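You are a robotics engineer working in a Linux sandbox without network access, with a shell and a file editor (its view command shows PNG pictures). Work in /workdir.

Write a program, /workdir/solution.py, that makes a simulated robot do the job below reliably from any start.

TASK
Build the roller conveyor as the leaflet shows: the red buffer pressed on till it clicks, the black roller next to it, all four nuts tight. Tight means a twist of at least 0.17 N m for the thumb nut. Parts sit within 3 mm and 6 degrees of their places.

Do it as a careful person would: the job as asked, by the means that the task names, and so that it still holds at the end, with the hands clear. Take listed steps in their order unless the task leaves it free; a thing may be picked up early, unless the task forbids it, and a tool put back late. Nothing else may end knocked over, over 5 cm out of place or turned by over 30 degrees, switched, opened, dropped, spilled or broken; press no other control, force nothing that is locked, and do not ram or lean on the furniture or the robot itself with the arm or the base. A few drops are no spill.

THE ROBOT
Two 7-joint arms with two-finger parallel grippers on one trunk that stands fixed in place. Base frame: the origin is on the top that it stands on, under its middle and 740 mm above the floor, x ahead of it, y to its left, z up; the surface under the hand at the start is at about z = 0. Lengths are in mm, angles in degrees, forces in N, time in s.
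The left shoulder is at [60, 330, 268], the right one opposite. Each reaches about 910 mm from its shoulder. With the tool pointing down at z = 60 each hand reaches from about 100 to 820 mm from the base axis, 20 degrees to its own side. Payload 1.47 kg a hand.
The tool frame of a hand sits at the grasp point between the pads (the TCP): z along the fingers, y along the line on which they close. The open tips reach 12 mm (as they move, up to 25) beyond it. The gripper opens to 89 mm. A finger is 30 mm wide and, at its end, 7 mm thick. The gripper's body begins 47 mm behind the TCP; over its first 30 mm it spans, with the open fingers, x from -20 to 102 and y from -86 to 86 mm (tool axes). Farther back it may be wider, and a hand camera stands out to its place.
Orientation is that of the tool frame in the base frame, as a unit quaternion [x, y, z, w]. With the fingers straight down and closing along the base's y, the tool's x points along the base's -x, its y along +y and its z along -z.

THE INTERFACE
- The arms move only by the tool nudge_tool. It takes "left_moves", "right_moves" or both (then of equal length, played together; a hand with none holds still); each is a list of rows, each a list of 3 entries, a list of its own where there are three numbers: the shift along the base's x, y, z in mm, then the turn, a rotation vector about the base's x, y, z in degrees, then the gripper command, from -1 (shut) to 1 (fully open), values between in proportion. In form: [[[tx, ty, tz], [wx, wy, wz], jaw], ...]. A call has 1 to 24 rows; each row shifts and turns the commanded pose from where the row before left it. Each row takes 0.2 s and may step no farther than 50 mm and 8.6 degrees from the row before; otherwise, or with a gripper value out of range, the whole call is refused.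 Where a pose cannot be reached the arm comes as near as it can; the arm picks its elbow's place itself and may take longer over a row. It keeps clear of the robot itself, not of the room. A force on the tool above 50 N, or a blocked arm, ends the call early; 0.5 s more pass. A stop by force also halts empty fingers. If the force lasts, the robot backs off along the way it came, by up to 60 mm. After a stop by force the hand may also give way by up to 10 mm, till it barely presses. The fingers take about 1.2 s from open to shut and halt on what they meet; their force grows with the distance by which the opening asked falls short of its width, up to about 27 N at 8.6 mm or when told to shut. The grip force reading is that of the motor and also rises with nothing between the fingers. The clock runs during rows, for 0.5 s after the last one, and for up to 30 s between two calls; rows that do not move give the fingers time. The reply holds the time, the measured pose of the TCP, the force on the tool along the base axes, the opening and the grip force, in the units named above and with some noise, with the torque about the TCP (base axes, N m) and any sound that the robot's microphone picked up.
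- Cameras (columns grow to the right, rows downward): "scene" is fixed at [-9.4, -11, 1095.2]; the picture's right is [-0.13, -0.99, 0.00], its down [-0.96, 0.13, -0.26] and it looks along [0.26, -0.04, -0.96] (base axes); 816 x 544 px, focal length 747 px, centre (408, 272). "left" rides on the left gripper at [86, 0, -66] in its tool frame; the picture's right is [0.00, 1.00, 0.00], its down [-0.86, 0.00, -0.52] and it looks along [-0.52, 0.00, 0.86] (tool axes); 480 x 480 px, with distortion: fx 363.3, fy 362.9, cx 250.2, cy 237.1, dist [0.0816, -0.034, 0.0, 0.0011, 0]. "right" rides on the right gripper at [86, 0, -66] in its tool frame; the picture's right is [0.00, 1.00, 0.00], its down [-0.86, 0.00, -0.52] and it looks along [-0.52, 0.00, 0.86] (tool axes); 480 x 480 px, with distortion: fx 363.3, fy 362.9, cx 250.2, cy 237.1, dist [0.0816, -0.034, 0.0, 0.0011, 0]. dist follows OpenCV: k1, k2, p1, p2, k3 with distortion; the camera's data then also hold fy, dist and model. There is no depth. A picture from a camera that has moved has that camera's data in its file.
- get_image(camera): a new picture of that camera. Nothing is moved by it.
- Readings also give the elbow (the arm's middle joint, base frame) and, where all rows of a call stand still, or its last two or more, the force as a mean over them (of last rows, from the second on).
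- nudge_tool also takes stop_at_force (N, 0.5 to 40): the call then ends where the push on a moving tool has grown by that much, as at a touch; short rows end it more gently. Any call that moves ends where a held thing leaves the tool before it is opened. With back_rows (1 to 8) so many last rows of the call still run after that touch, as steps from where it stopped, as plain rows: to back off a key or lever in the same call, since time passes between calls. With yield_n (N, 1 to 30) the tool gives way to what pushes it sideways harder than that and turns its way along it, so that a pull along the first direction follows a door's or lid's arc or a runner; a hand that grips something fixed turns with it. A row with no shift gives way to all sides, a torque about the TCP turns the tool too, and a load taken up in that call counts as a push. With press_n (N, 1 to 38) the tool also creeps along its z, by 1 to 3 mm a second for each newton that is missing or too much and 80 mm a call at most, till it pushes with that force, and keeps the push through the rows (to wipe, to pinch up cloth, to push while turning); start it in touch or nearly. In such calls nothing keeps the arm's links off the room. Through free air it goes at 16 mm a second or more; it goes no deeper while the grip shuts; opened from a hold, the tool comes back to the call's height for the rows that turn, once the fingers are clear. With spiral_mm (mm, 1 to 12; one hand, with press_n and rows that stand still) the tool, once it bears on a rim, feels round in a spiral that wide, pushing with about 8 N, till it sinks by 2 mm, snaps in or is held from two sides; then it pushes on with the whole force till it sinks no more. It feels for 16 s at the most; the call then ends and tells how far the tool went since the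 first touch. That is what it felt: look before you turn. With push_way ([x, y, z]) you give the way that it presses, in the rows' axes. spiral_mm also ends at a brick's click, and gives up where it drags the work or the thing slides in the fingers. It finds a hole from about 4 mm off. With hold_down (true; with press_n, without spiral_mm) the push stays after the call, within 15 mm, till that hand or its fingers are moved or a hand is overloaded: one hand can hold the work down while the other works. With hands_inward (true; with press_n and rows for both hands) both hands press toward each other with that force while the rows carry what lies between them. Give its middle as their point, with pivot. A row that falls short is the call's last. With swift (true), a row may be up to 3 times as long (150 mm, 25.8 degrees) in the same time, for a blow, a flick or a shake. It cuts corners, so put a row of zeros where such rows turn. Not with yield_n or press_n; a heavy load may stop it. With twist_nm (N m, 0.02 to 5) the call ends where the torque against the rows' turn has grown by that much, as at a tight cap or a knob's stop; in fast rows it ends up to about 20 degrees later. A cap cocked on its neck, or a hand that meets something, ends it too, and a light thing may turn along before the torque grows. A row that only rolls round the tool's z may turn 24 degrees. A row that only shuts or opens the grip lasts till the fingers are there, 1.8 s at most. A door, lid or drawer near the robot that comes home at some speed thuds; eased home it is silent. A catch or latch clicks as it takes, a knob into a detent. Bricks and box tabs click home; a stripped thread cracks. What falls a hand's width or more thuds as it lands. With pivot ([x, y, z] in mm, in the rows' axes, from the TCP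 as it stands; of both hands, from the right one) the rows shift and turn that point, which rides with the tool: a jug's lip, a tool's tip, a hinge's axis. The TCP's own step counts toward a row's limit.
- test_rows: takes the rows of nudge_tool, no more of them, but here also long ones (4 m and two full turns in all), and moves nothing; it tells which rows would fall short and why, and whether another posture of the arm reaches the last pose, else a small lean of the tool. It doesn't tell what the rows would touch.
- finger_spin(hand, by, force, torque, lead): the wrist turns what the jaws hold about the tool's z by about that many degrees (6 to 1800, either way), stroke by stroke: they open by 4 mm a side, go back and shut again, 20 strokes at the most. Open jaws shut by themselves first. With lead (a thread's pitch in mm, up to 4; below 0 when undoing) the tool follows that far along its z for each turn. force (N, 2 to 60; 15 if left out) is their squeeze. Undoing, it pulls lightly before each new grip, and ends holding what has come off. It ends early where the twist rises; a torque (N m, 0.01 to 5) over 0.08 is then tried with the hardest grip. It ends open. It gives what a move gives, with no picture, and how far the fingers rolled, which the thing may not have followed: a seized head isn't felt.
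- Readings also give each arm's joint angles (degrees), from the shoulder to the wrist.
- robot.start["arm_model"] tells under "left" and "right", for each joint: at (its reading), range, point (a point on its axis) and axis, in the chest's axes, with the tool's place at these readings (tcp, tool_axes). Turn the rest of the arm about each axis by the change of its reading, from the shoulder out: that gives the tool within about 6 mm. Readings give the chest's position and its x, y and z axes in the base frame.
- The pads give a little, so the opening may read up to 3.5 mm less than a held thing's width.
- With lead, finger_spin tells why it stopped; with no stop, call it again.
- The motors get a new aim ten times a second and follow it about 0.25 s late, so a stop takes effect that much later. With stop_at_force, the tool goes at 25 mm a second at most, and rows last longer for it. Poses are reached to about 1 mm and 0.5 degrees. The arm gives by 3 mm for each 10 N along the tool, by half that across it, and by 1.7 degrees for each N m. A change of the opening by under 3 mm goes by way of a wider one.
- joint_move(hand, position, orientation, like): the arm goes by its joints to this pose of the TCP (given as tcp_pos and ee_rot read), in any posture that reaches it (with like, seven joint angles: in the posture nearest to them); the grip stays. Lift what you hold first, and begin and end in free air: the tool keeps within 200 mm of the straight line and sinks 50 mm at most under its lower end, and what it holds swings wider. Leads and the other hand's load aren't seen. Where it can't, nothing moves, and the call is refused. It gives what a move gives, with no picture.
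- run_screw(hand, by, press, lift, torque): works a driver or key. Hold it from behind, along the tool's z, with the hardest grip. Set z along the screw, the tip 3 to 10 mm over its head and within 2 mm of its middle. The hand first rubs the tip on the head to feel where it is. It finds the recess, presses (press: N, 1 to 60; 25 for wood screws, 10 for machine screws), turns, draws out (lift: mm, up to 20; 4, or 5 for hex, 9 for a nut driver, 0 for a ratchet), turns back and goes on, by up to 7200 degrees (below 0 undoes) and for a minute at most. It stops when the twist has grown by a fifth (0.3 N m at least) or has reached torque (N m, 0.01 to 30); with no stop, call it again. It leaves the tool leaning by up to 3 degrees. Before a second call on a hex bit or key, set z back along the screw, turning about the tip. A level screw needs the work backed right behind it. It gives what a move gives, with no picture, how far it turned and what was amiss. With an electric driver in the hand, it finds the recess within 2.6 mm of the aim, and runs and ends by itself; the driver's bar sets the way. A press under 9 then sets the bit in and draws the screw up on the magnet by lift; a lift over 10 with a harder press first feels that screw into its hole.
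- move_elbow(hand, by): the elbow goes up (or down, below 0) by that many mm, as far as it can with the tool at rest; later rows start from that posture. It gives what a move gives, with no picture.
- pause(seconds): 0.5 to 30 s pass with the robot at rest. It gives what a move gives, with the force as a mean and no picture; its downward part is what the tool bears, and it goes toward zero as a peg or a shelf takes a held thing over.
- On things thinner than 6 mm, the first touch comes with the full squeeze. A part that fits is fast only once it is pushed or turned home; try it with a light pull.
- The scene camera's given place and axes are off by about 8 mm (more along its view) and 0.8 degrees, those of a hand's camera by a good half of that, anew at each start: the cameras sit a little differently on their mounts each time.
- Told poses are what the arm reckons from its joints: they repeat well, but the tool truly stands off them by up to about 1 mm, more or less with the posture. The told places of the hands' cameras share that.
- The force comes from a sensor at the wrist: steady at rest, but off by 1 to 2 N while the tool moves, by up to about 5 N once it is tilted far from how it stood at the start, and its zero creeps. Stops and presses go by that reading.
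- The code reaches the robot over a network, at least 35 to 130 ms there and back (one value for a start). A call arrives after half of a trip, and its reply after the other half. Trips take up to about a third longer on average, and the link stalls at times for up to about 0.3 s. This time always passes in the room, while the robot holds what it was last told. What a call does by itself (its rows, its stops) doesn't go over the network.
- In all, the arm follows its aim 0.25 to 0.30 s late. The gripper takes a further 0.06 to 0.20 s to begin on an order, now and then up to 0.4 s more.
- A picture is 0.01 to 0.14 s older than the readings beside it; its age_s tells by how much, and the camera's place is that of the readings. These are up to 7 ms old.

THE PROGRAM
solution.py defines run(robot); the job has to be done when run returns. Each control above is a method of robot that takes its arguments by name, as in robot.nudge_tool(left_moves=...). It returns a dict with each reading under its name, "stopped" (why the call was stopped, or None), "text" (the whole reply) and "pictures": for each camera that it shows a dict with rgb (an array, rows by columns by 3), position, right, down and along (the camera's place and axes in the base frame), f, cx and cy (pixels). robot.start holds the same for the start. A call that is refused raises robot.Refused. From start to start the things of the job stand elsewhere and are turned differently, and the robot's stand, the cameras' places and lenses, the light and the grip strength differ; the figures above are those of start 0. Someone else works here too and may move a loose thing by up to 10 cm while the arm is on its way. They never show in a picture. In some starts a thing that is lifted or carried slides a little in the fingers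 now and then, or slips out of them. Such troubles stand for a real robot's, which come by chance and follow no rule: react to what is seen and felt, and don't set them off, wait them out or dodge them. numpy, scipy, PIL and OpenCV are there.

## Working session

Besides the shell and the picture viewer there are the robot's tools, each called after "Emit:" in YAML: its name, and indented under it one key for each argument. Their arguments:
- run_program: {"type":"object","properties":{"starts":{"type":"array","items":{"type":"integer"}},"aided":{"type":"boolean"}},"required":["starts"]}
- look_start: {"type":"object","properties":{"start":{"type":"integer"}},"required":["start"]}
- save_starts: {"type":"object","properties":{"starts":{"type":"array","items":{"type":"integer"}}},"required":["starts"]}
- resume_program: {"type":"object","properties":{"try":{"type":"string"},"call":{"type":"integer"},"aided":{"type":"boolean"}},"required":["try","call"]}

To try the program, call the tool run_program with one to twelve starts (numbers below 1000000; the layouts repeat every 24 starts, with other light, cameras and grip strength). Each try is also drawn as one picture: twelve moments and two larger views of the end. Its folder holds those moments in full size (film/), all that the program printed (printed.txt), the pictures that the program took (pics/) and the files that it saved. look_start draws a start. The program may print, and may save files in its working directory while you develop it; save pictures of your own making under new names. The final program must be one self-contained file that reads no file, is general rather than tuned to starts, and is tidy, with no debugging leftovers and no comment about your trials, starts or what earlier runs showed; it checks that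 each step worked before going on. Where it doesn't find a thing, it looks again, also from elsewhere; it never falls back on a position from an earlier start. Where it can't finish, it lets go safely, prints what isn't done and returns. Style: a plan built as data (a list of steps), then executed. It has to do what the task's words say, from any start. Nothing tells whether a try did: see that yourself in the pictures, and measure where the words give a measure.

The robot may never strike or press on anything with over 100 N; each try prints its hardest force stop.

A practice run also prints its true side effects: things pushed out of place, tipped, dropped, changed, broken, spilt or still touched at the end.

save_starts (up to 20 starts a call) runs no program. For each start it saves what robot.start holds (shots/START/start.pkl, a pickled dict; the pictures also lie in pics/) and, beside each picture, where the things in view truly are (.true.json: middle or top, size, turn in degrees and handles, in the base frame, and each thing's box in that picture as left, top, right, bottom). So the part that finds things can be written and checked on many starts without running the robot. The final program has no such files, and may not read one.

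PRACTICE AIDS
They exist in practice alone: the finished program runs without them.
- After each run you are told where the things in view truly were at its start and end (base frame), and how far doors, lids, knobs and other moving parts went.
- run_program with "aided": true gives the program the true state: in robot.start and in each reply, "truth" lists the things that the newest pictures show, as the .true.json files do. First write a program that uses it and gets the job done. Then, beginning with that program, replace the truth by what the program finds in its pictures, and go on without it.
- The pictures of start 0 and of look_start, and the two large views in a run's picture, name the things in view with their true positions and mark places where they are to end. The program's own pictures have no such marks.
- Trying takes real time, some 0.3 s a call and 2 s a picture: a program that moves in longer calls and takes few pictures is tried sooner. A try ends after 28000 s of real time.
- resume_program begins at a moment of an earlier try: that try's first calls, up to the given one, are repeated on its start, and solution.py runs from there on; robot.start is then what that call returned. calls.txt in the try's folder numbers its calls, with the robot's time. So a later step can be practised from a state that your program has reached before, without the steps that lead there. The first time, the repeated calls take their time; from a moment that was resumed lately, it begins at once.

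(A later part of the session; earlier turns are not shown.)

View /workdir/view/a.png

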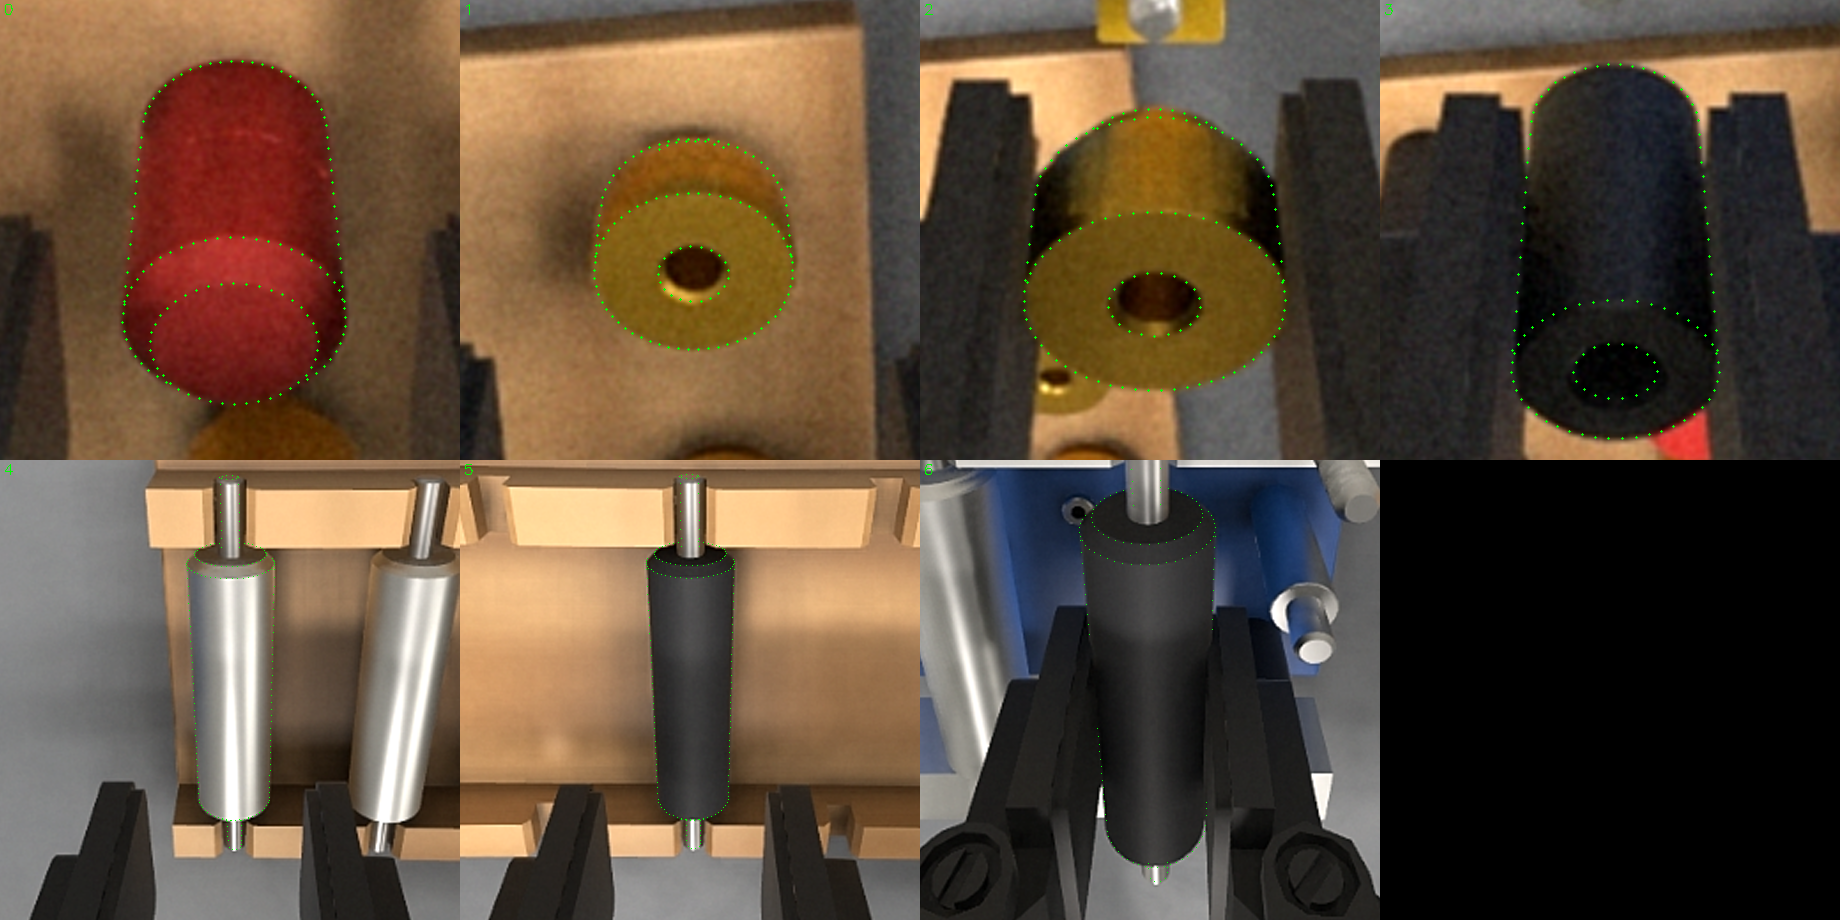

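```bash
cd /workdir && ls src dev runs && wc -l src/*.py && cat dev/build.sh
```

```text
dev:
ba.py
ba2.py
build.sh
cal_004_start0_left.npy
cal_004_start0_right.npy
cal_004_start3_left.npy
core0.py
core1.py
dv.py
e1.py
e2.py
e3.py
e4.py
e5.py
e6.py
e7.py
ex.py
explib.py
grid.py
lay.py
ld.py
m1.py
m2.py
main.py
mont.py
mounts.pkl
reach.py
rec.py
t1.py
t2.py
t3.py
tr.py

runs:
003_start0
004_start0
004_start3
004_start5
005_start0
006_start0
007_start0
008_start7
009_start21
010_start21
011_start21
012_start21
013_start21
014_start21
015_start1
015_start10
015_start11
015_start13
015_start17
015_start18
015_start2
015_start23
015_start4
015_start6
015_start7
015_start8

src:
a_geometry.py
b_vision.py
c_shapes.py
e_arm.py
  127 src/a_geometry.py
  234 src/b_vision.py
  217 src/c_shapes.py
  108 src/e_arm.py
  686 total
#!/bin/bash
cd /workdir; cat src/*.py > dev/main.py; cp dev/main.py solution.py
for t in "$@"; do cat dev/$t.py >> solution.py; done
python3 -c "import ast;ast.parse(open('solution.py').read())"
```

```bash
cd /workdir && cat src/a_geometry.py src/b_vision.py
```

```text
"""Builds the roller conveyor that the leaflet shows, with two arms and their hand cameras.

Lengths are in mm, angles in degrees and forces in N. Poses are 4 x 4 matrices.
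"""
import math
from dataclasses import dataclass, field
from typing import Callable, NamedTuple

import cv2
import numpy as np
from scipy import ndimage
from scipy.spatial.transform import Rotation


# ---------------------------------------------------------------------------------------------
# Poses
# ---------------------------------------------------------------------------------------------

def frame(position=(0, 0, 0), turn=(0, 0, 0)):
    """The pose with this position and this rotation vector."""
    pose = np.eye(4)
    pose[:3, :3] = cv2.Rodrigues(np.radians(np.asarray(turn, float)))[0]
    pose[:3, 3] = position
    return pose


def level(x, y, z, yaw=0.0):
    return frame((x, y, z), (0, 0, yaw))


def shifted(pose, shift):
    return frame(shift) @ pose


def nudged(pose, shift, turn):
    """A pose shifted, and turned about its own origin, both in base axes."""
    return frame(pose[:3, 3] + shift, turn) @ shifted(pose, -pose[:3, 3])


def raised(pose, height):
    return shifted(pose, (0, 0, height))


def inverse(pose):
    return np.linalg.inv(pose)


def apply(pose, points):
    return np.asarray(points, float) @ pose[:3, :3].T + pose[:3, 3]


def turn_between(start, end):
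    """The rotation vector, in base axes, that turns one pose into the other."""
    return Rotation.from_matrix(end[:3, :3] @ start[:3, :3].T).as_rotvec(degrees=True)


def yaw_of(pose):
    """The heading of a pose's x axis, read from its y axis so that a lean doesn't matter."""
    return math.degrees(math.atan2(-pose[0, 1], pose[1, 1]))


def wrapped(angle, period=360.0):
    return (angle + period / 2) % period - period / 2


def distance(a, b):
    """The distance between two poses as seen from above."""
    return float(np.linalg.norm(a[:2, 3] - b[:2, 3]))


def unit(vectors):
    vectors = np.asarray(vectors, float)
    return vectors / np.maximum(np.linalg.norm(vectors, axis=-1, keepdims=True), 1e-9)


def tool_pose(position, yaw, lean=0.0):
    """The tool pointing down. At yaw 0 its camera looks ahead; a lean lifts the camera's side."""
    return frame(position, (0, 0, yaw)) @ frame(turn=(0, 180 + lean, 0))


# ---------------------------------------------------------------------------------------------
# The gripper
# ---------------------------------------------------------------------------------------------

FULL_OPENING = 89.0
TIP_REACH = 24.5
CAMERA_ON_TOOL = frame((86.4, 0, -66)) @ frame(turn=(0, 0, 90)) @ frame(turn=(-31.15, 0, 0))
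# A finger with its links, as slabs: half width, thickness, and from where to where behind the tip.
FINGER = ((15, 7, 0, 6.5), (15, 14.5, 6.5, 40), (17, 21, 40, 47), (19, 27, 47, 52), (19, 34, 52, 57),
          (19, 42, 57, 60), (19, 52, 60, 100))
PALM_AND_WRIST = (((-24, -46, -200), (30, 46, -46)), ((-42, -50, -300), (42, 50, -77)),
                  ((0, -20, -100), (102, 20, -47)))


def tip_reach(opening):
    """How far the finger tips, which swing on links, reach beyond the TCP."""
    return TIP_REACH - 55 + math.sqrt(55 ** 2 - (opening / 2 - 9) ** 2)


def finger_boxes(opening):
    """Boxes (lowest corner, highest corner) in the tool frame that enclose both fingers."""
    inner, tip = opening / 2, tip_reach(opening)
    boxes = []
    for half_width, thickness, start, end in FINGER:
        boxes.append(((-half_width, inner, tip - end), (half_width, inner + thickness, tip - start)))
        boxes.append(((-half_width, -inner - thickness, tip - end), (half_width, -inner, tip - start)))
    return np.array(boxes, float)


def hand_boxes(opening):
    return np.vstack([finger_boxes(opening), PALM_AND_WRIST])


def clearance(tool, opening, obstacles):
    """The least distance from the hand, on its way down to a pose, to the table and to obstacle points."""
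    boxes = hand_boxes(opening)
    corners = np.array([[box[i][0], box[j][1], box[k][2]] for box in boxes for i, j, k in np.ndindex(2, 2, 2)])
    least = apply(tool, corners)[:, 2].min()
    near = obstacles[np.linalg.norm(obstacles[:, :2] - tool[:2, 3], axis=1) < 230]
    points = apply(inverse(tool), near)
    for low, high in boxes:
        outside = np.maximum(np.maximum(low - points, points - high), 0)
        outside[:, 2] *= points[:, 2] > high[2]
        least = min(least, np.linalg.norm(outside, axis=1).min(initial=99))
    return float(least)


# ---------------------------------------------------------------------------------------------
# Pictures
# ---------------------------------------------------------------------------------------------

def sample(image, pixels):
    pixels = np.asarray(pixels, np.float32)
    rows = pixels.reshape(len(pixels), -1, 2)
    values = cv2.remap(image, rows[..., 0], rows[..., 1], cv2.INTER_CUBIC, borderMode=cv2.BORDER_REPLICATE)
    return values.reshape(pixels.shape[:-1] + image.shape[2:])


def balanced(rgb):
    """The picture scaled so that its grey areas, mostly the table top, read 1 in each channel."""
    rgb = np.asarray(rgb, np.float32)
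    pixels = cv2.blur(rgb, (5, 5))[::4, ::4].reshape(-1, 3)
    grey = pixels[(np.ptp(pixels, axis=1) < 0.25 * pixels.max(1)) & (pixels.max(1) > 45)]
    return rgb / np.median(grey if len(grey) > 200 else pixels + 1, axis=0)


class View:
    """A hand camera's picture, with the tool's pose and the camera's place on the tool."""

    def __init__(self, picture, tcp, opening, mount):
        self.rgb = balanced(picture["rgb"])
        self.opening = opening
        self.focal = np.array([picture["f"], picture.get("fy", picture["f"])])
        self.centre = np.array([picture["cx"], picture["cy"]])
        self.distortion = np.array(picture.get("dist", np.zeros(5)), float)
        axes = Rotation.from_matrix(np.array([picture[k] for k in ("right", "down", "along")]).T)
        self.tool = frame(tcp)
        self.tool[:3, :3] = axes.as_matrix() @ CAMERA_ON_TOOL[:3, :3].T
        self.remount(mount)

    def remount(self, mount):
        self.camera = self.tool @ mount
        self.eye = self.camera[:3, 3]

    def project(self, points):
        local = (np.asarray(points, float) - self.eye) @ self.camera[:3, :3]
        depth = np.maximum(local[..., 2], 1e-3)
        x, y = local[..., 0] / depth, local[..., 1] / depth
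        k1, k2, p1, p2, k3 = self.distortion
        r2 = np.minimum(x * x + y * y, 1.5)
        x, y = np.clip(x, -9, 9), np.clip(y, -9, 9)
        radial = 1 + r2 * (k1 + r2 * (k2 + r2 * k3))
        return np.stack([x * radial + 2 * p1 * x * y + p2 * (r2 + 2 * x * x),
                         y * radial + p1 * (r2 + 2 * y * y) + 2 * p2 * x * y], -1) * self.focal + self.centre

    def shows(self, points):
        """Which points lie inside the picture and not behind a finger."""
        pixels = self.project(points)
        visible = ((pixels > 3) & (pixels < np.array(self.rgb.shape[1::-1]) - 4)).all(-1)
        to_tool = inverse(self.tool)
        eye = apply(to_tool, self.eye)
        rays = apply(to_tool, points) - eye + 1e-9
        for low, high in finger_boxes(self.opening):
            a, b = (low - eye) / rays, (high - eye) / rays
            enter, leave = np.minimum(a, b).max(-1), np.maximum(a, b).min(-1)
            visible &= (enter > leave) | (enter > 1) | (leave < 0)
        return visible

    def from_above(self, height, step):
        return TopView(self, height, step)


WORK_AREA = ((40.0, -640.0), (600.0, 640.0))


class TopView:
    """What a view shows of a level plane over the work area: rows go along x, columns along y."""

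    def __init__(self, view, height, step):
        (x0, y0), (x1, y1) = WORK_AREA
        reach = 1.7 * (view.eye[2] - height)
        self.step = step
        self.corner = np.maximum([x0, y0], view.eye[:2] - reach)
        end = np.maximum(np.minimum([x1, y1], view.eye[:2] + reach), self.corner + 20 * step)
        x, y = np.meshgrid(*(np.arange(a, b, step) for a, b in zip(self.corner, end)), indexing="ij")
        points = np.stack([x, y, np.full_like(x, height)], -1)
        pixels_a_step = step * view.focal[0] / (view.eye[2] - height)
        self.rgb = sample(cv2.GaussianBlur(view.rgb, (0, 0), max(0.4 * pixels_a_step, 0.6)), view.project(points))
        self.shown = view.shows(points).astype(np.float32)

    def edge_directions(self):
        """For each cell, the cosine and sine of twice the direction of its edge, faded where that is faint."""
        dx, dy = (cv2.Sobel(self.rgb, -1, i, 1 - i, scale=1 / 8) for i in (0, 1))
        xx, yy, xy = ((a * b).mean(2) for a, b in ((dx, dx), (dy, dy), (dx, dy)))
        weight = cv2.erode(self.shown, np.ones((3, 3))) / (xx + yy + 0.03 ** 2)
        return (xx - yy) * weight, 2 * xy * weight

    def stamp(self, points, values):
        """A kernel that holds values at points, which are given relative to its middle."""
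        half = math.ceil(np.abs(points[:, :2]).max() / self.step)
        kernel = np.zeros((2 * half + 1, 2 * half + 1), np.float32)
        np.add.at(kernel, tuple(np.round(points[:, :2] / self.step).astype(int).T + half), values)
        return kernel

    def gather(self, image, points, values=1.0):
        """For each cell, the weighted mean of an image at points round it."""
        return cv2.filter2D(image, -1, self.stamp(points, values / len(points)), borderType=cv2.BORDER_CONSTANT)

    def peaks(self, response, least, apart):
        """The cells where a response has a local peak, the highest first."""
        highest = ndimage.maximum_filter(response, int(2 * apart / self.step) | 1)
        cells = np.argwhere((response >= highest) & (response > least))
        return sorted(map(tuple, cells), key=lambda cell: -response[cell])


# ---------------------------------------------------------------------------------------------
# Fitting an outline to a picture
# ---------------------------------------------------------------------------------------------

# How the colour inside an edge differs from the one outside it, as weights of red, green and blue.
LIGHTER, DARKER = (0.33, 0.33, 0.33), (-0.33, -0.33, -0.33)
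BLUER, REDDER, YELLOWER = (-0.7, 0, 0.7), (0.5, -0.8, 0), (0.35, 0.35, -0.7)
DIFFERENT = (0, 0, 0)
LEAST_CONTRAST = 0.025


class Edges(NamedTuple):
    """Points on the outline of a thing, in its own frame."""
    points: np.ndarray
    along: np.ndarray
    outward: np.ndarray
    contrast: np.ndarray


def joined(pieces):
    return Edges(*(np.vstack(column) for column in zip(*pieces)))


def moved(pose, edges):
    turn = pose[:3, :3].T
    return Edges(apply(pose, edges.points), edges.along @ turn, edges.outward @ turn, edges.contrast)


def line(start, end, outward, contrast, spacing=2.0, margin=1.5):
    start, end = np.asarray(start, float), np.asarray(end, float)
    length = np.linalg.norm(end - start)
    steps = np.linspace(margin, length - margin, max(2, round((length - 2 * margin) / spacing) + 1))
    along = unit(end - start)
    return Edges(start + steps[:, None] * along,
                 *(np.tile(np.asarray(v, float), (len(steps), 1)) for v in (along, outward, contrast)))


def arc(centre, radius, contrast, middle=0.0, span=360.0, spacing=1.2):
    """Part of a circle round the z axis, which spans so many degrees about a heading."""
    count = max(4, round(math.radians(span) * radius / spacing))
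    angles = np.radians(middle + span * ((np.arange(count) + 0.5) / count - 0.5))
    outward = np.stack([np.cos(angles), np.sin(angles), 0 * angles], 1)
    return Edges(np.asarray(centre) + radius * outward, np.cross((0, 0, 1), outward), outward,
                 np.tile(np.asarray(contrast, float), (count, 1)))


class Matches(NamedTuple):
    """Outline points, each with the nearest fitting edge in the picture."""
    points: np.ndarray
    pixels: np.ndarray
    normals: np.ndarray
    lengthwise: np.ndarray
    found: np.ndarray

    def misses(self, view, pose):
        misses = ((view.project(apply(pose, self.points)) - self.pixels) * self.normals).sum(1)
        return np.where(self.found, misses, 99.0)

    def quality(self, view, pose):
        """The share of points that lie on an edge: of the lengthwise or of the others, whichever is less."""
        close = np.abs(self.misses(view, pose)) < 1.2
        return min(close[group].sum() / (group.sum() + 2) for group in (self.lengthwise, ~self.lengthwise))


def match_edges(view, pose, outline, reach):
    """Searches across the outline, so many pixels either way, for the strongest edge."""
    own = outline(apply(inverse(pose), view.eye))
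    own = Edges(*(column[view.shows(apply(pose, own.points))] for column in own))
    if len(own.points) < 12:
        return None
    edges = moved(pose, own)
    pixels = view.project(edges.points)
    along = unit(view.project(edges.points + 0.1 * edges.along) - pixels)
    normals = along[:, ::-1] * (1, -1)
    outward = view.project(edges.points + 0.1 * edges.outward) - pixels
    normals *= np.where((normals * outward).sum(1) < 0, -1, 1)[:, None]

    steps = np.arange(-reach - 2, reach + 2.1, 0.5)
    across = pixels[:, None] + normals[:, None] * steps[:, None]
    profile = sum(sample(view.rgb, across + side * along[:, None]) for side in (-1.2, 0, 1.2)) / 3
    slope = -2 * ndimage.gaussian_filter1d(profile, 1.6, axis=1, order=1, mode="nearest")
    strength = np.where(edges.contrast.any(1)[:, None], (slope * edges.contrast[:, None]).sum(2),
                        np.linalg.norm(slope, axis=2) * 0.5)
    peak = (strength[:, 3:-3] >= strength[:, 2:-4]) & (strength[:, 3:-3] >= strength[:, 4:-2])
    preferred = strength[:, 3:-3] * peak / (1 + (steps[3:-3] / reach) ** 2)
    best = preferred.argmax(1) + 3
    before, at, after = (strength[np.arange(len(best)), best + k] for k in (-1, 0, 1))
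    found = (preferred.max(1) > 0) & (at > LEAST_CONTRAST)
    offset = steps[best] + 0.25 * (before - after) / np.minimum(before - 2 * at + after, -1e-9)
    pixels = pixels + normals * np.where(found, offset, 0)[:, None]
    return Matches(own.points, pixels, normals, np.abs(own.along[:, 0]) > 0.7, found)


def solve(misses, values, spread, noise):
    """Robust least squares. Each value is drawn to zero as befits its spread; a spread of 0 fixes it."""
    values, spread = np.array(values, float), np.asarray(spread, float)
    free = np.flatnonzero(spread)
    for _ in range(3):
        now = misses(values)
        slopes = np.stack([(misses(values + 1e-3 * np.eye(len(values))[i]) - now) / 1e-3 for i in free], 1)
        weights = 1 / (noise ** 2 + now ** 2) / (1 + (now / (3 * noise)) ** 2)
        pull = spread[free] ** -2.0
        values[free] -= np.linalg.solve(slopes.T @ (slopes * weights[:, None]) + np.diag(pull),
                                        slopes.T @ (weights * now) + pull * values[free])
    return values


class Fit(NamedTuple):
    pose: np.ndarray
    quality: float


def fit(view, guess, outline, spread, reaches=(6, 3, 2), axes=np.eye(4)):
    """Shifts and turns a guess, along and about some axes, till its outline lies on the picture's edges."""
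    def posed(change):
        return nudged(guess, axes[:3, :3] @ change[:3], axes[:3, :3] @ change[3:])

    change = np.zeros(6)
    for reach in reaches:
        matches = match_edges(view, posed(change), outline, reach)
        if matches is None:
            return Fit(guess, 0.0)
        change = solve(lambda c: matches.misses(view, posed(c)), change, spread, max(reach / 4, 0.4))
    return Fit(posed(change), matches.quality(view, posed(change)))
```

```bash
cd /workdir && cat src/c_shapes.py src/e_arm.py
```

```text
# ---------------------------------------------------------------------------------------------
# Shapes. An outline is a function of where the eye is in the thing's own frame.
# ---------------------------------------------------------------------------------------------

class Surface(NamedTuple):
    points: np.ndarray
    normals: np.ndarray


def together(*surfaces):
    return Surface(*(np.vstack(column) for column in zip(*surfaces)))


def box_surface(low, high):
    grids = [np.linspace(a, b, math.ceil((b - a) / 4) + 1) for a, b in zip(low, high)]
    faces = []
    for axis, end in np.ndindex(3, 2):
        face = [grid[[-end]] if i == axis else grid for i, grid in enumerate(grids)]
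        points = np.stack(np.meshgrid(*face), -1).reshape(-1, 3)
        faces.append(Surface(points, np.tile(np.eye(3)[axis] * (2 * end - 1), (len(points), 1))))
    return together(*faces)


def polygon(corners, height, contrast, spacing=2.0):
    """The sides of a level polygon whose corners run anticlockwise."""
    corners = [np.array([*corner, height], float) for corner in corners]
    return [line(a, b, np.cross(unit(b - a), (0, 0, 1)), contrast, spacing)
            for a, b in zip(corners, corners[1:] + corners[:1])]


def rectangle(x0, x1, y0, y1, height, contrast, spacing=2.0):
    return polygon(((x0, y0), (x1, y0), (x1, y1), (x0, y1)), height, contrast, spacing)


def faces(side, eye):
    return side.outward[0] @ (eye - side.points[0]) > 0


def silhouette(sides, depth, eye):
    """The top sides of a block, with those that face the eye moved down to its foot."""
    return [moved(frame((0, 0, -depth)), side) if faces(side, eye) else side for side in sides]


class Turned:
    """A turned part, given by its rings (height, radius) along its axis, and the holes in its ends."""

    def __init__(self, rings, contrast, holes=(0, 0), axis=np.eye(4)):
        self.rings, self.contrast, self.holes, self.axis = np.array(rings, float), contrast, holes, axis
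        self.profile = np.vstack([(rings[0][0], 0), rings, (rings[-1][0], 0)])
        self.slopes = unit(np.diff(self.profile, axis=0) * (1, -1))

    def normals(self, face, outward):
        return outward * self.slopes[face, 0] + (0, 0, self.slopes[face, 1])

    def outline(self, eye):
        eye = apply(inverse(self.axis), eye)
        pieces = [self.rim(index, eye) for index in range(len(self.rings))]
        pieces += [side for face in range(1, len(self.rings)) for side in self.flanks(face, eye)]
        for hole, (height, _), sign in zip(self.holes, self.rings[[0, -1]], (-1, 1)):
            if hole and sign * (eye[2] - height) > 0.3 * np.linalg.norm(eye):
                pieces.append(arc((0, 0, height), hole, DARKER))
        edges = joined(pieces)
        rays = edges.points[:, None] + unit(eye - edges.points)[:, None] * np.geomspace(0.5, 60, 14)[:, None]
        radius = np.interp(rays[..., 2], *self.rings.T, left=0, right=0)
        hidden = (np.linalg.norm(rays[..., :2], axis=2) < radius - 0.15).any(1)
        return moved(self.axis, Edges(*(column[~hidden] for column in edges)))

    def rim(self, index, eye):
        """What shows of a ring: it is a silhouette where one face next to it is in view, a crease where both are."""
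        circle = arc((0, 0, self.rings[index, 0]), self.rings[index, 1], self.contrast)
        normals = [self.normals(face, circle.outward) for face in (index, index + 1)]
        below, above = ((normal * (eye - circle.points)).sum(1) > 0 for normal in normals)
        convex = np.linalg.det(self.slopes[index:index + 2]) > 0
        contrast = np.where((below & above)[:, None], DIFFERENT, circle.contrast)
        edges = Edges(circle.points, circle.along, unit(sum(normals)), contrast)
        return Edges(*(column[(below | above) & convex] for column in edges))

    def flanks(self, face, eye):
        (z0, r0), (z1, r1) = self.profile[face:face + 2]
        sideways, upward = self.slopes[face]
        reach = sideways * math.hypot(eye[0], eye[1])
        offset = sideways * r0 - upward * (eye[2] - z0)
        if z1 - z0 < 4 or abs(offset) >= 0.95 * reach:
            return []
        angles = math.atan2(eye[1], eye[0]) + np.array([-1, 1]) * math.acos(offset / reach)
        outwards = np.stack([np.cos(angles), np.sin(angles), 0 * angles], 1)
        return [line(r0 * out + (0, 0, z0), r1 * out + (0, 0, z1), out, self.contrast) for out in outwards]

    def surface(self):
        bands = []
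        for face, (start, end) in enumerate(zip(self.profile, self.profile[1:])):
            for height, radius in np.linspace(start, end, math.ceil(math.dist(start, end) / 4) + 1):
                circle = arc((0, 0, height), max(radius, 0.1), DIFFERENT, spacing=4)
                bands.append(Surface(circle.points, self.normals(face, circle.outward)))
        points, normals = together(*bands)
        return Surface(apply(self.axis, points), normals @ self.axis[:3, :3].T)


def hue_within(least, most, saturation):
    def coloured(hsv):
        return (wrapped(hsv[..., 0] - least - 180) + 180 < most - least) & (hsv[..., 1] > saturation)
    return coloured


def grey_within(least, most):
    def coloured(hsv):
        return (hsv[..., 1] * hsv[..., 2] < 0.12 + 0.25 * hsv[..., 2]) & (least < hsv[..., 2]) & (hsv[..., 2] < most)
    return coloured


# ---------------------------------------------------------------------------------------------
# The kit
# ---------------------------------------------------------------------------------------------

PLATE_TOP = 8.0
STUDS = ((-118.0, 46.0), (118.0, 46.0), (-118.0, -46.0), (118.0, -46.0))
STUD_TOP = 86.0
POST, POST_SHOULDER, POST_TOP = (122.0, 0.0), 50.0, 62.0
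NOTCHES = (-90.0, -54.0, -18.0, 18.0, 54.0, 90.0)
BAR_HOLES = (118.0, -118.0)
BOARD_TOP, BOARD_HALF, PEG_PITCH, PEG_TOP = 9.0, 73.0, 52.0, 20.0
CRADLE_TOP, CRADLE_AXLES, CRADLE_SIDES = 22.0, 18.0, (-46.5, 46.5)
CRADLE_SLOTS = (-105.0, -63.0, -21.0, 21.0, 63.0, 105.0)
LEAFLET_HALF, LEAFLET_SLOPE = 205.0, 0.55
ALONG_X = frame(turn=(0, 90, 0))


def plate_outline(eye):
    arrow = ((-40, -4.8), (16, -4.8), (16, -13.8), (40, 0), (16, 13.8), (16, 4.8), (-40, 4.8))
    sides = rectangle(-139.8, 139.8, -61.8, 61.8, PLATE_TOP - 1.3, BLUER, 5)
    return joined(polygon(arrow, PLATE_TOP + 0.1, (0.6, 0.3, 0)) + silhouette(sides, 5.5, eye))


def notched(half_length, notches, half_notch):
    ends = [-half_length] + [notch + side for notch in notches for side in (-half_notch, half_notch)] + [half_length]
    return list(zip(ends[::2], ends[1::2]))


def bar_holes(height):
    return [arc((x, 0, height), 3.5, DARKER, spacing=0.8) for x in BAR_HOLES]


def rail_outline(eye):
    lands = notched(130.0, NOTCHES, 5.2)
    return joined(bar_holes(11) + [side for x0, x1 in lands for side in rectangle(x0, x1, -8, 8, 11, LIGHTER, 3)])


def guide_outline(eye):
    return joined(bar_holes(7) + silhouette(rectangle(-130, 130, -8, 8, 7, YELLOWER, 3), 14, eye))


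def cradle_outline(eye):
    return joined([side for x0, x1 in notched(124.0, CRADLE_SLOTS, 6) for y in CRADLE_SIDES
                   for side in rectangle(x0, x1, y - 6.5, y + 6.5, CRADLE_TOP, (0.5, 0.2, -0.3), 3)])


def board_outline(eye):
    sides = rectangle(-BOARD_HALF, BOARD_HALF, -BOARD_HALF, BOARD_HALF, BOARD_TOP - 0.5, (0.6, 0, -0.6), 3)
    return joined(silhouette(sides, BOARD_TOP - 1, eye))


def leaflet_outline(eye):
    foot = line((-LEAFLET_HALF, 0, 1), (LEAFLET_HALF, 0, 1), (0, -1, 0), LIGHTER, 8)
    return joined([foot] + [line((x, 0, 0), (x, 40 * LEAFLET_SLOPE, 40), (x, 0, 0) / np.abs(x), LIGHTER)
                            for x in (-LEAFLET_HALF, LEAFLET_HALF)])


def leaflet_surface():
    x, z = (grid.ravel() for grid in np.meshgrid(np.linspace(-LEAFLET_HALF, LEAFLET_HALF, 83), np.arange(0, 150, 3)))
    return Surface(np.stack([x, z * LEAFLET_SLOPE, z], 1), np.tile(unit((0, -1, LEAFLET_SLOPE)), (len(x), 1)))


def pin(x, y, bottom, top, radius):
    return Turned(((bottom, radius), (top, radius)), DIFFERENT, axis=frame((x, y, 0))).surface()


@dataclass(frozen=True, eq=False)
class Kind:
    """What a kind of thing looks like, and at which heights its middle is when it lies about."""
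    name: str
    outline: Callable
    surface: Surface
    coloured: Callable
    heights: tuple
    period: float = 180.0

    @classmethod
    def turned(cls, name, shape, coloured, heights, period=0.0):
        return cls(name, shape.outline, shape.surface(), coloured, heights, period)


WOOD = hue_within(15, 38, 0.3)
ROLLER_RINGS = ((-53, 3), (-37, 3), (-37, 7.5), (-34.5, 9.5), (34.5, 9.5), (37, 7.5), (37, 3), (53, 3))

PLATE = Kind("base plate", plate_outline,
             together(box_surface((-140, -62, 0), (140, 62, PLATE_TOP)), pin(*POST, PLATE_TOP, POST_TOP, 7),
                      *(pin(*stud, PLATE_TOP, STUD_TOP, 3) for stud in STUDS)),
             hue_within(200, 240, 0.3), (0,), 360.0)
BOARD = Kind("peg board", board_outline,
             box_surface((-BOARD_HALF, -BOARD_HALF, 0), (BOARD_HALF, BOARD_HALF, BOARD_TOP)), WOOD, (0,), 90.0)
CRADLE = Kind("roller cradle", cradle_outline,
              together(*(box_surface((-124, y - 6.5, 0), (124, y + 6.5, CRADLE_TOP)) for y in CRADLE_SIDES)),
              WOOD, (0,))
LEAFLET = Kind("leaflet", leaflet_outline, leaflet_surface(), grey_within(1.1, 9), (0,), 360.0)
SLEEVE = Kind.turned("leg sleeve", Turned(((-15, 9), (15, 9)), DARKER, (4, 4)), grey_within(0, 0.9), (24, 15))
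NUT = Kind.turned("thumb nut", Turned(((-8, 8), (-4, 8), (-4, 12), (8, 12)), YELLOWER, (3.8, 3.8)),
                  hue_within(33, 60, 0.55), (17, 8))
BUFFER = Kind.turned("red buffer", Turned(((-16, 11), (12, 11), (16, 8)), REDDER, (4.4, 0)),
                     hue_within(-15, 14, 0.5), (25, 16))
RAIL = Kind("side rail", rail_outline, box_surface((-130, -8, -11), (130, 8, 11)), grey_within(0.6, 9), (11,))
GUIDE = Kind("guide bar", guide_outline, box_surface((-130, -8, -7), (130, 8, 7)), hue_within(36, 60, 0.55), (7,))
ROLLER = Kind.turned("steel roller", Turned(ROLLER_RINGS, DIFFERENT, axis=ALONG_X), grey_within(0.75, 9),
                     (CRADLE_AXLES, 9.5), 180.0)
BRAKE = Kind.turned("black roller", Turned(ROLLER_RINGS, DIFFERENT, axis=ALONG_X), grey_within(0, 0.75),
                    (CRADLE_AXLES, 9.5), 180.0)


# ---------------------------------------------------------------------------------------------
# An arm
# ---------------------------------------------------------------------------------------------

class Trouble(Exception):
    """A step did not go as it should."""


class Arm:
    """One arm with its gripper and camera. It keeps track of the pose that it was last told."""

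    def __init__(self, robot, side):
        self.robot, self.side = robot, side
        self.outward = 1 if side == "left" else -1
        self.mount = CAMERA_ON_TOOL
        self.read(robot.start)
        self.aim, self.gap = self.pose, FULL_OPENING

    def read(self, reply):
        self.pose = frame(reply[f"{self.side}_tcp_pos"])
        self.pose[:3, :3] = Rotation.from_quat(reply[f"{self.side}_ee_rot"]).as_matrix()
        self.opening = reply[f"{self.side}_opening"]
        self.force = np.array(reply[f"{self.side}_contact_force"])
        self.text, self.stopped = reply["text"], reply.get("stopped")

    def heading(self, pose):
        """A tool pose's yaw, counted so that the wrist can turn straight from one to another."""
        middle = 150 * self.outward
        return middle + wrapped(yaw_of(pose) - middle)

    def rows(self, start, end, step):
        yaws = self.heading(start), self.heading(end)
        tilts = [frame(turn=(0, 0, -yaw)) @ shifted(pose, -pose[:3, 3]) for yaw, pose in zip(yaws, (start, end))]
        shift, turn, tilt = end[:3, 3] - start[:3, 3], yaws[1] - yaws[0], turn_between(*tilts)
        count = math.ceil(max(np.linalg.norm(shift) / step, (abs(turn) + np.linalg.norm(tilt)) / 8.4, 1))
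        poses = [level(*(start[:3, 3] + part * shift), yaws[0] + part * turn) @ frame(turn=part * tilt) @ tilts[0]
                 for part in np.linspace(0, 1, count + 1)]
        return [self.row(shift / count, turn_between(a, b)) for a, b in zip(poses, poses[1:])]

    def row(self, shift=(0, 0, 0), turn=(0, 0, 0)):
        return [[float(v) for v in shift], [float(v) for v in turn], 2 * self.gap / FULL_OPENING - 1]

    def play(self, rows, **options):
        """Plays rows and tells whether they ran to their end."""
        for first in range(0, len(rows), 24):
            self.read(self.robot.nudge_tool(**{f"{self.side}_moves": rows[first:first + 24]}, **options))
            if "out of reach" in self.text:
                self.stopped = "out of reach"
            if self.stopped:
                self.aim = self.pose
                return False
        return True

    def attempt(self, *poses, step=45.0, rest=0, **options):
        """Moves through poses, rests for so many rows, and tells whether nothing stopped it."""
        rows = [row for a, b in zip((self.aim,) + poses, poses) for row in self.rows(a, b, step)]
        self.aim = poses[-1]
        if not self.play(rows + [self.row()] * rest, **options):
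            return False
        drift = self.pose[:3, 3] - self.aim[:3, 3]
        self.aim = nudged(self.aim, 0.3 * drift, 0.3 * turn_between(self.aim, self.pose))
        return True

    def move(self, *poses, **options):
        if not self.attempt(*poses, **options):
            raise Trouble(f"the {self.side} arm was stopped: {self.stopped}")

    def grip(self, gap):
        self.gap = gap
        self.play([self.row()])

    def settle(self, goal, shift=0.35, turn=0.15):
        """Comes closer to a pose than one move does. The joints stick, so each try takes a run-up."""
        for _ in range(5):
            self.move(nudged(goal, (0, 0, 4), (0, 0, 1.5)), goal, rest=2)
            if distance(goal, self.pose) < shift and abs(turn_between(self.pose, goal)[2]) < turn:
                return

    def look(self):
        picture = self.robot.get_image(camera=self.side)["pictures"][self.side]
        return View(picture, self.pose[:3, 3], self.opening, self.mount)

    def look_from(self, *poses):
        self.move(*poses, rest=3)
        return self.look()


def calibrated(views, plate):
    """The camera's place on the tool and the plate's pose that explain several views of the plate."""
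    def unpack(values):
        return CAMERA_ON_TOOL @ frame(values[:3], values[3:6]), plate @ level(*values[6:8], 0, values[8])

    def misses(values):
        mount, pose = unpack(values)
        for view in views:
            view.remount(mount)
        return np.concatenate([found.misses(view, pose) for view, found in zip(views, matches)])

    values = np.zeros(9)
    for reach in (20, 12, 8, 4, 3, 2):
        mount, pose = unpack(values)
        for view in views:
            view.remount(mount)
        matches = [match_edges(view, pose, PLATE.outline, reach) for view in views]
        values = solve(misses, values, (5, 5, 5, 0.6, 0.6, 0.6, 20, 20, 10), max(reach / 4, 0.4))
    return *unpack(values), np.mean(np.abs(misses(values)) < 1.5)
```

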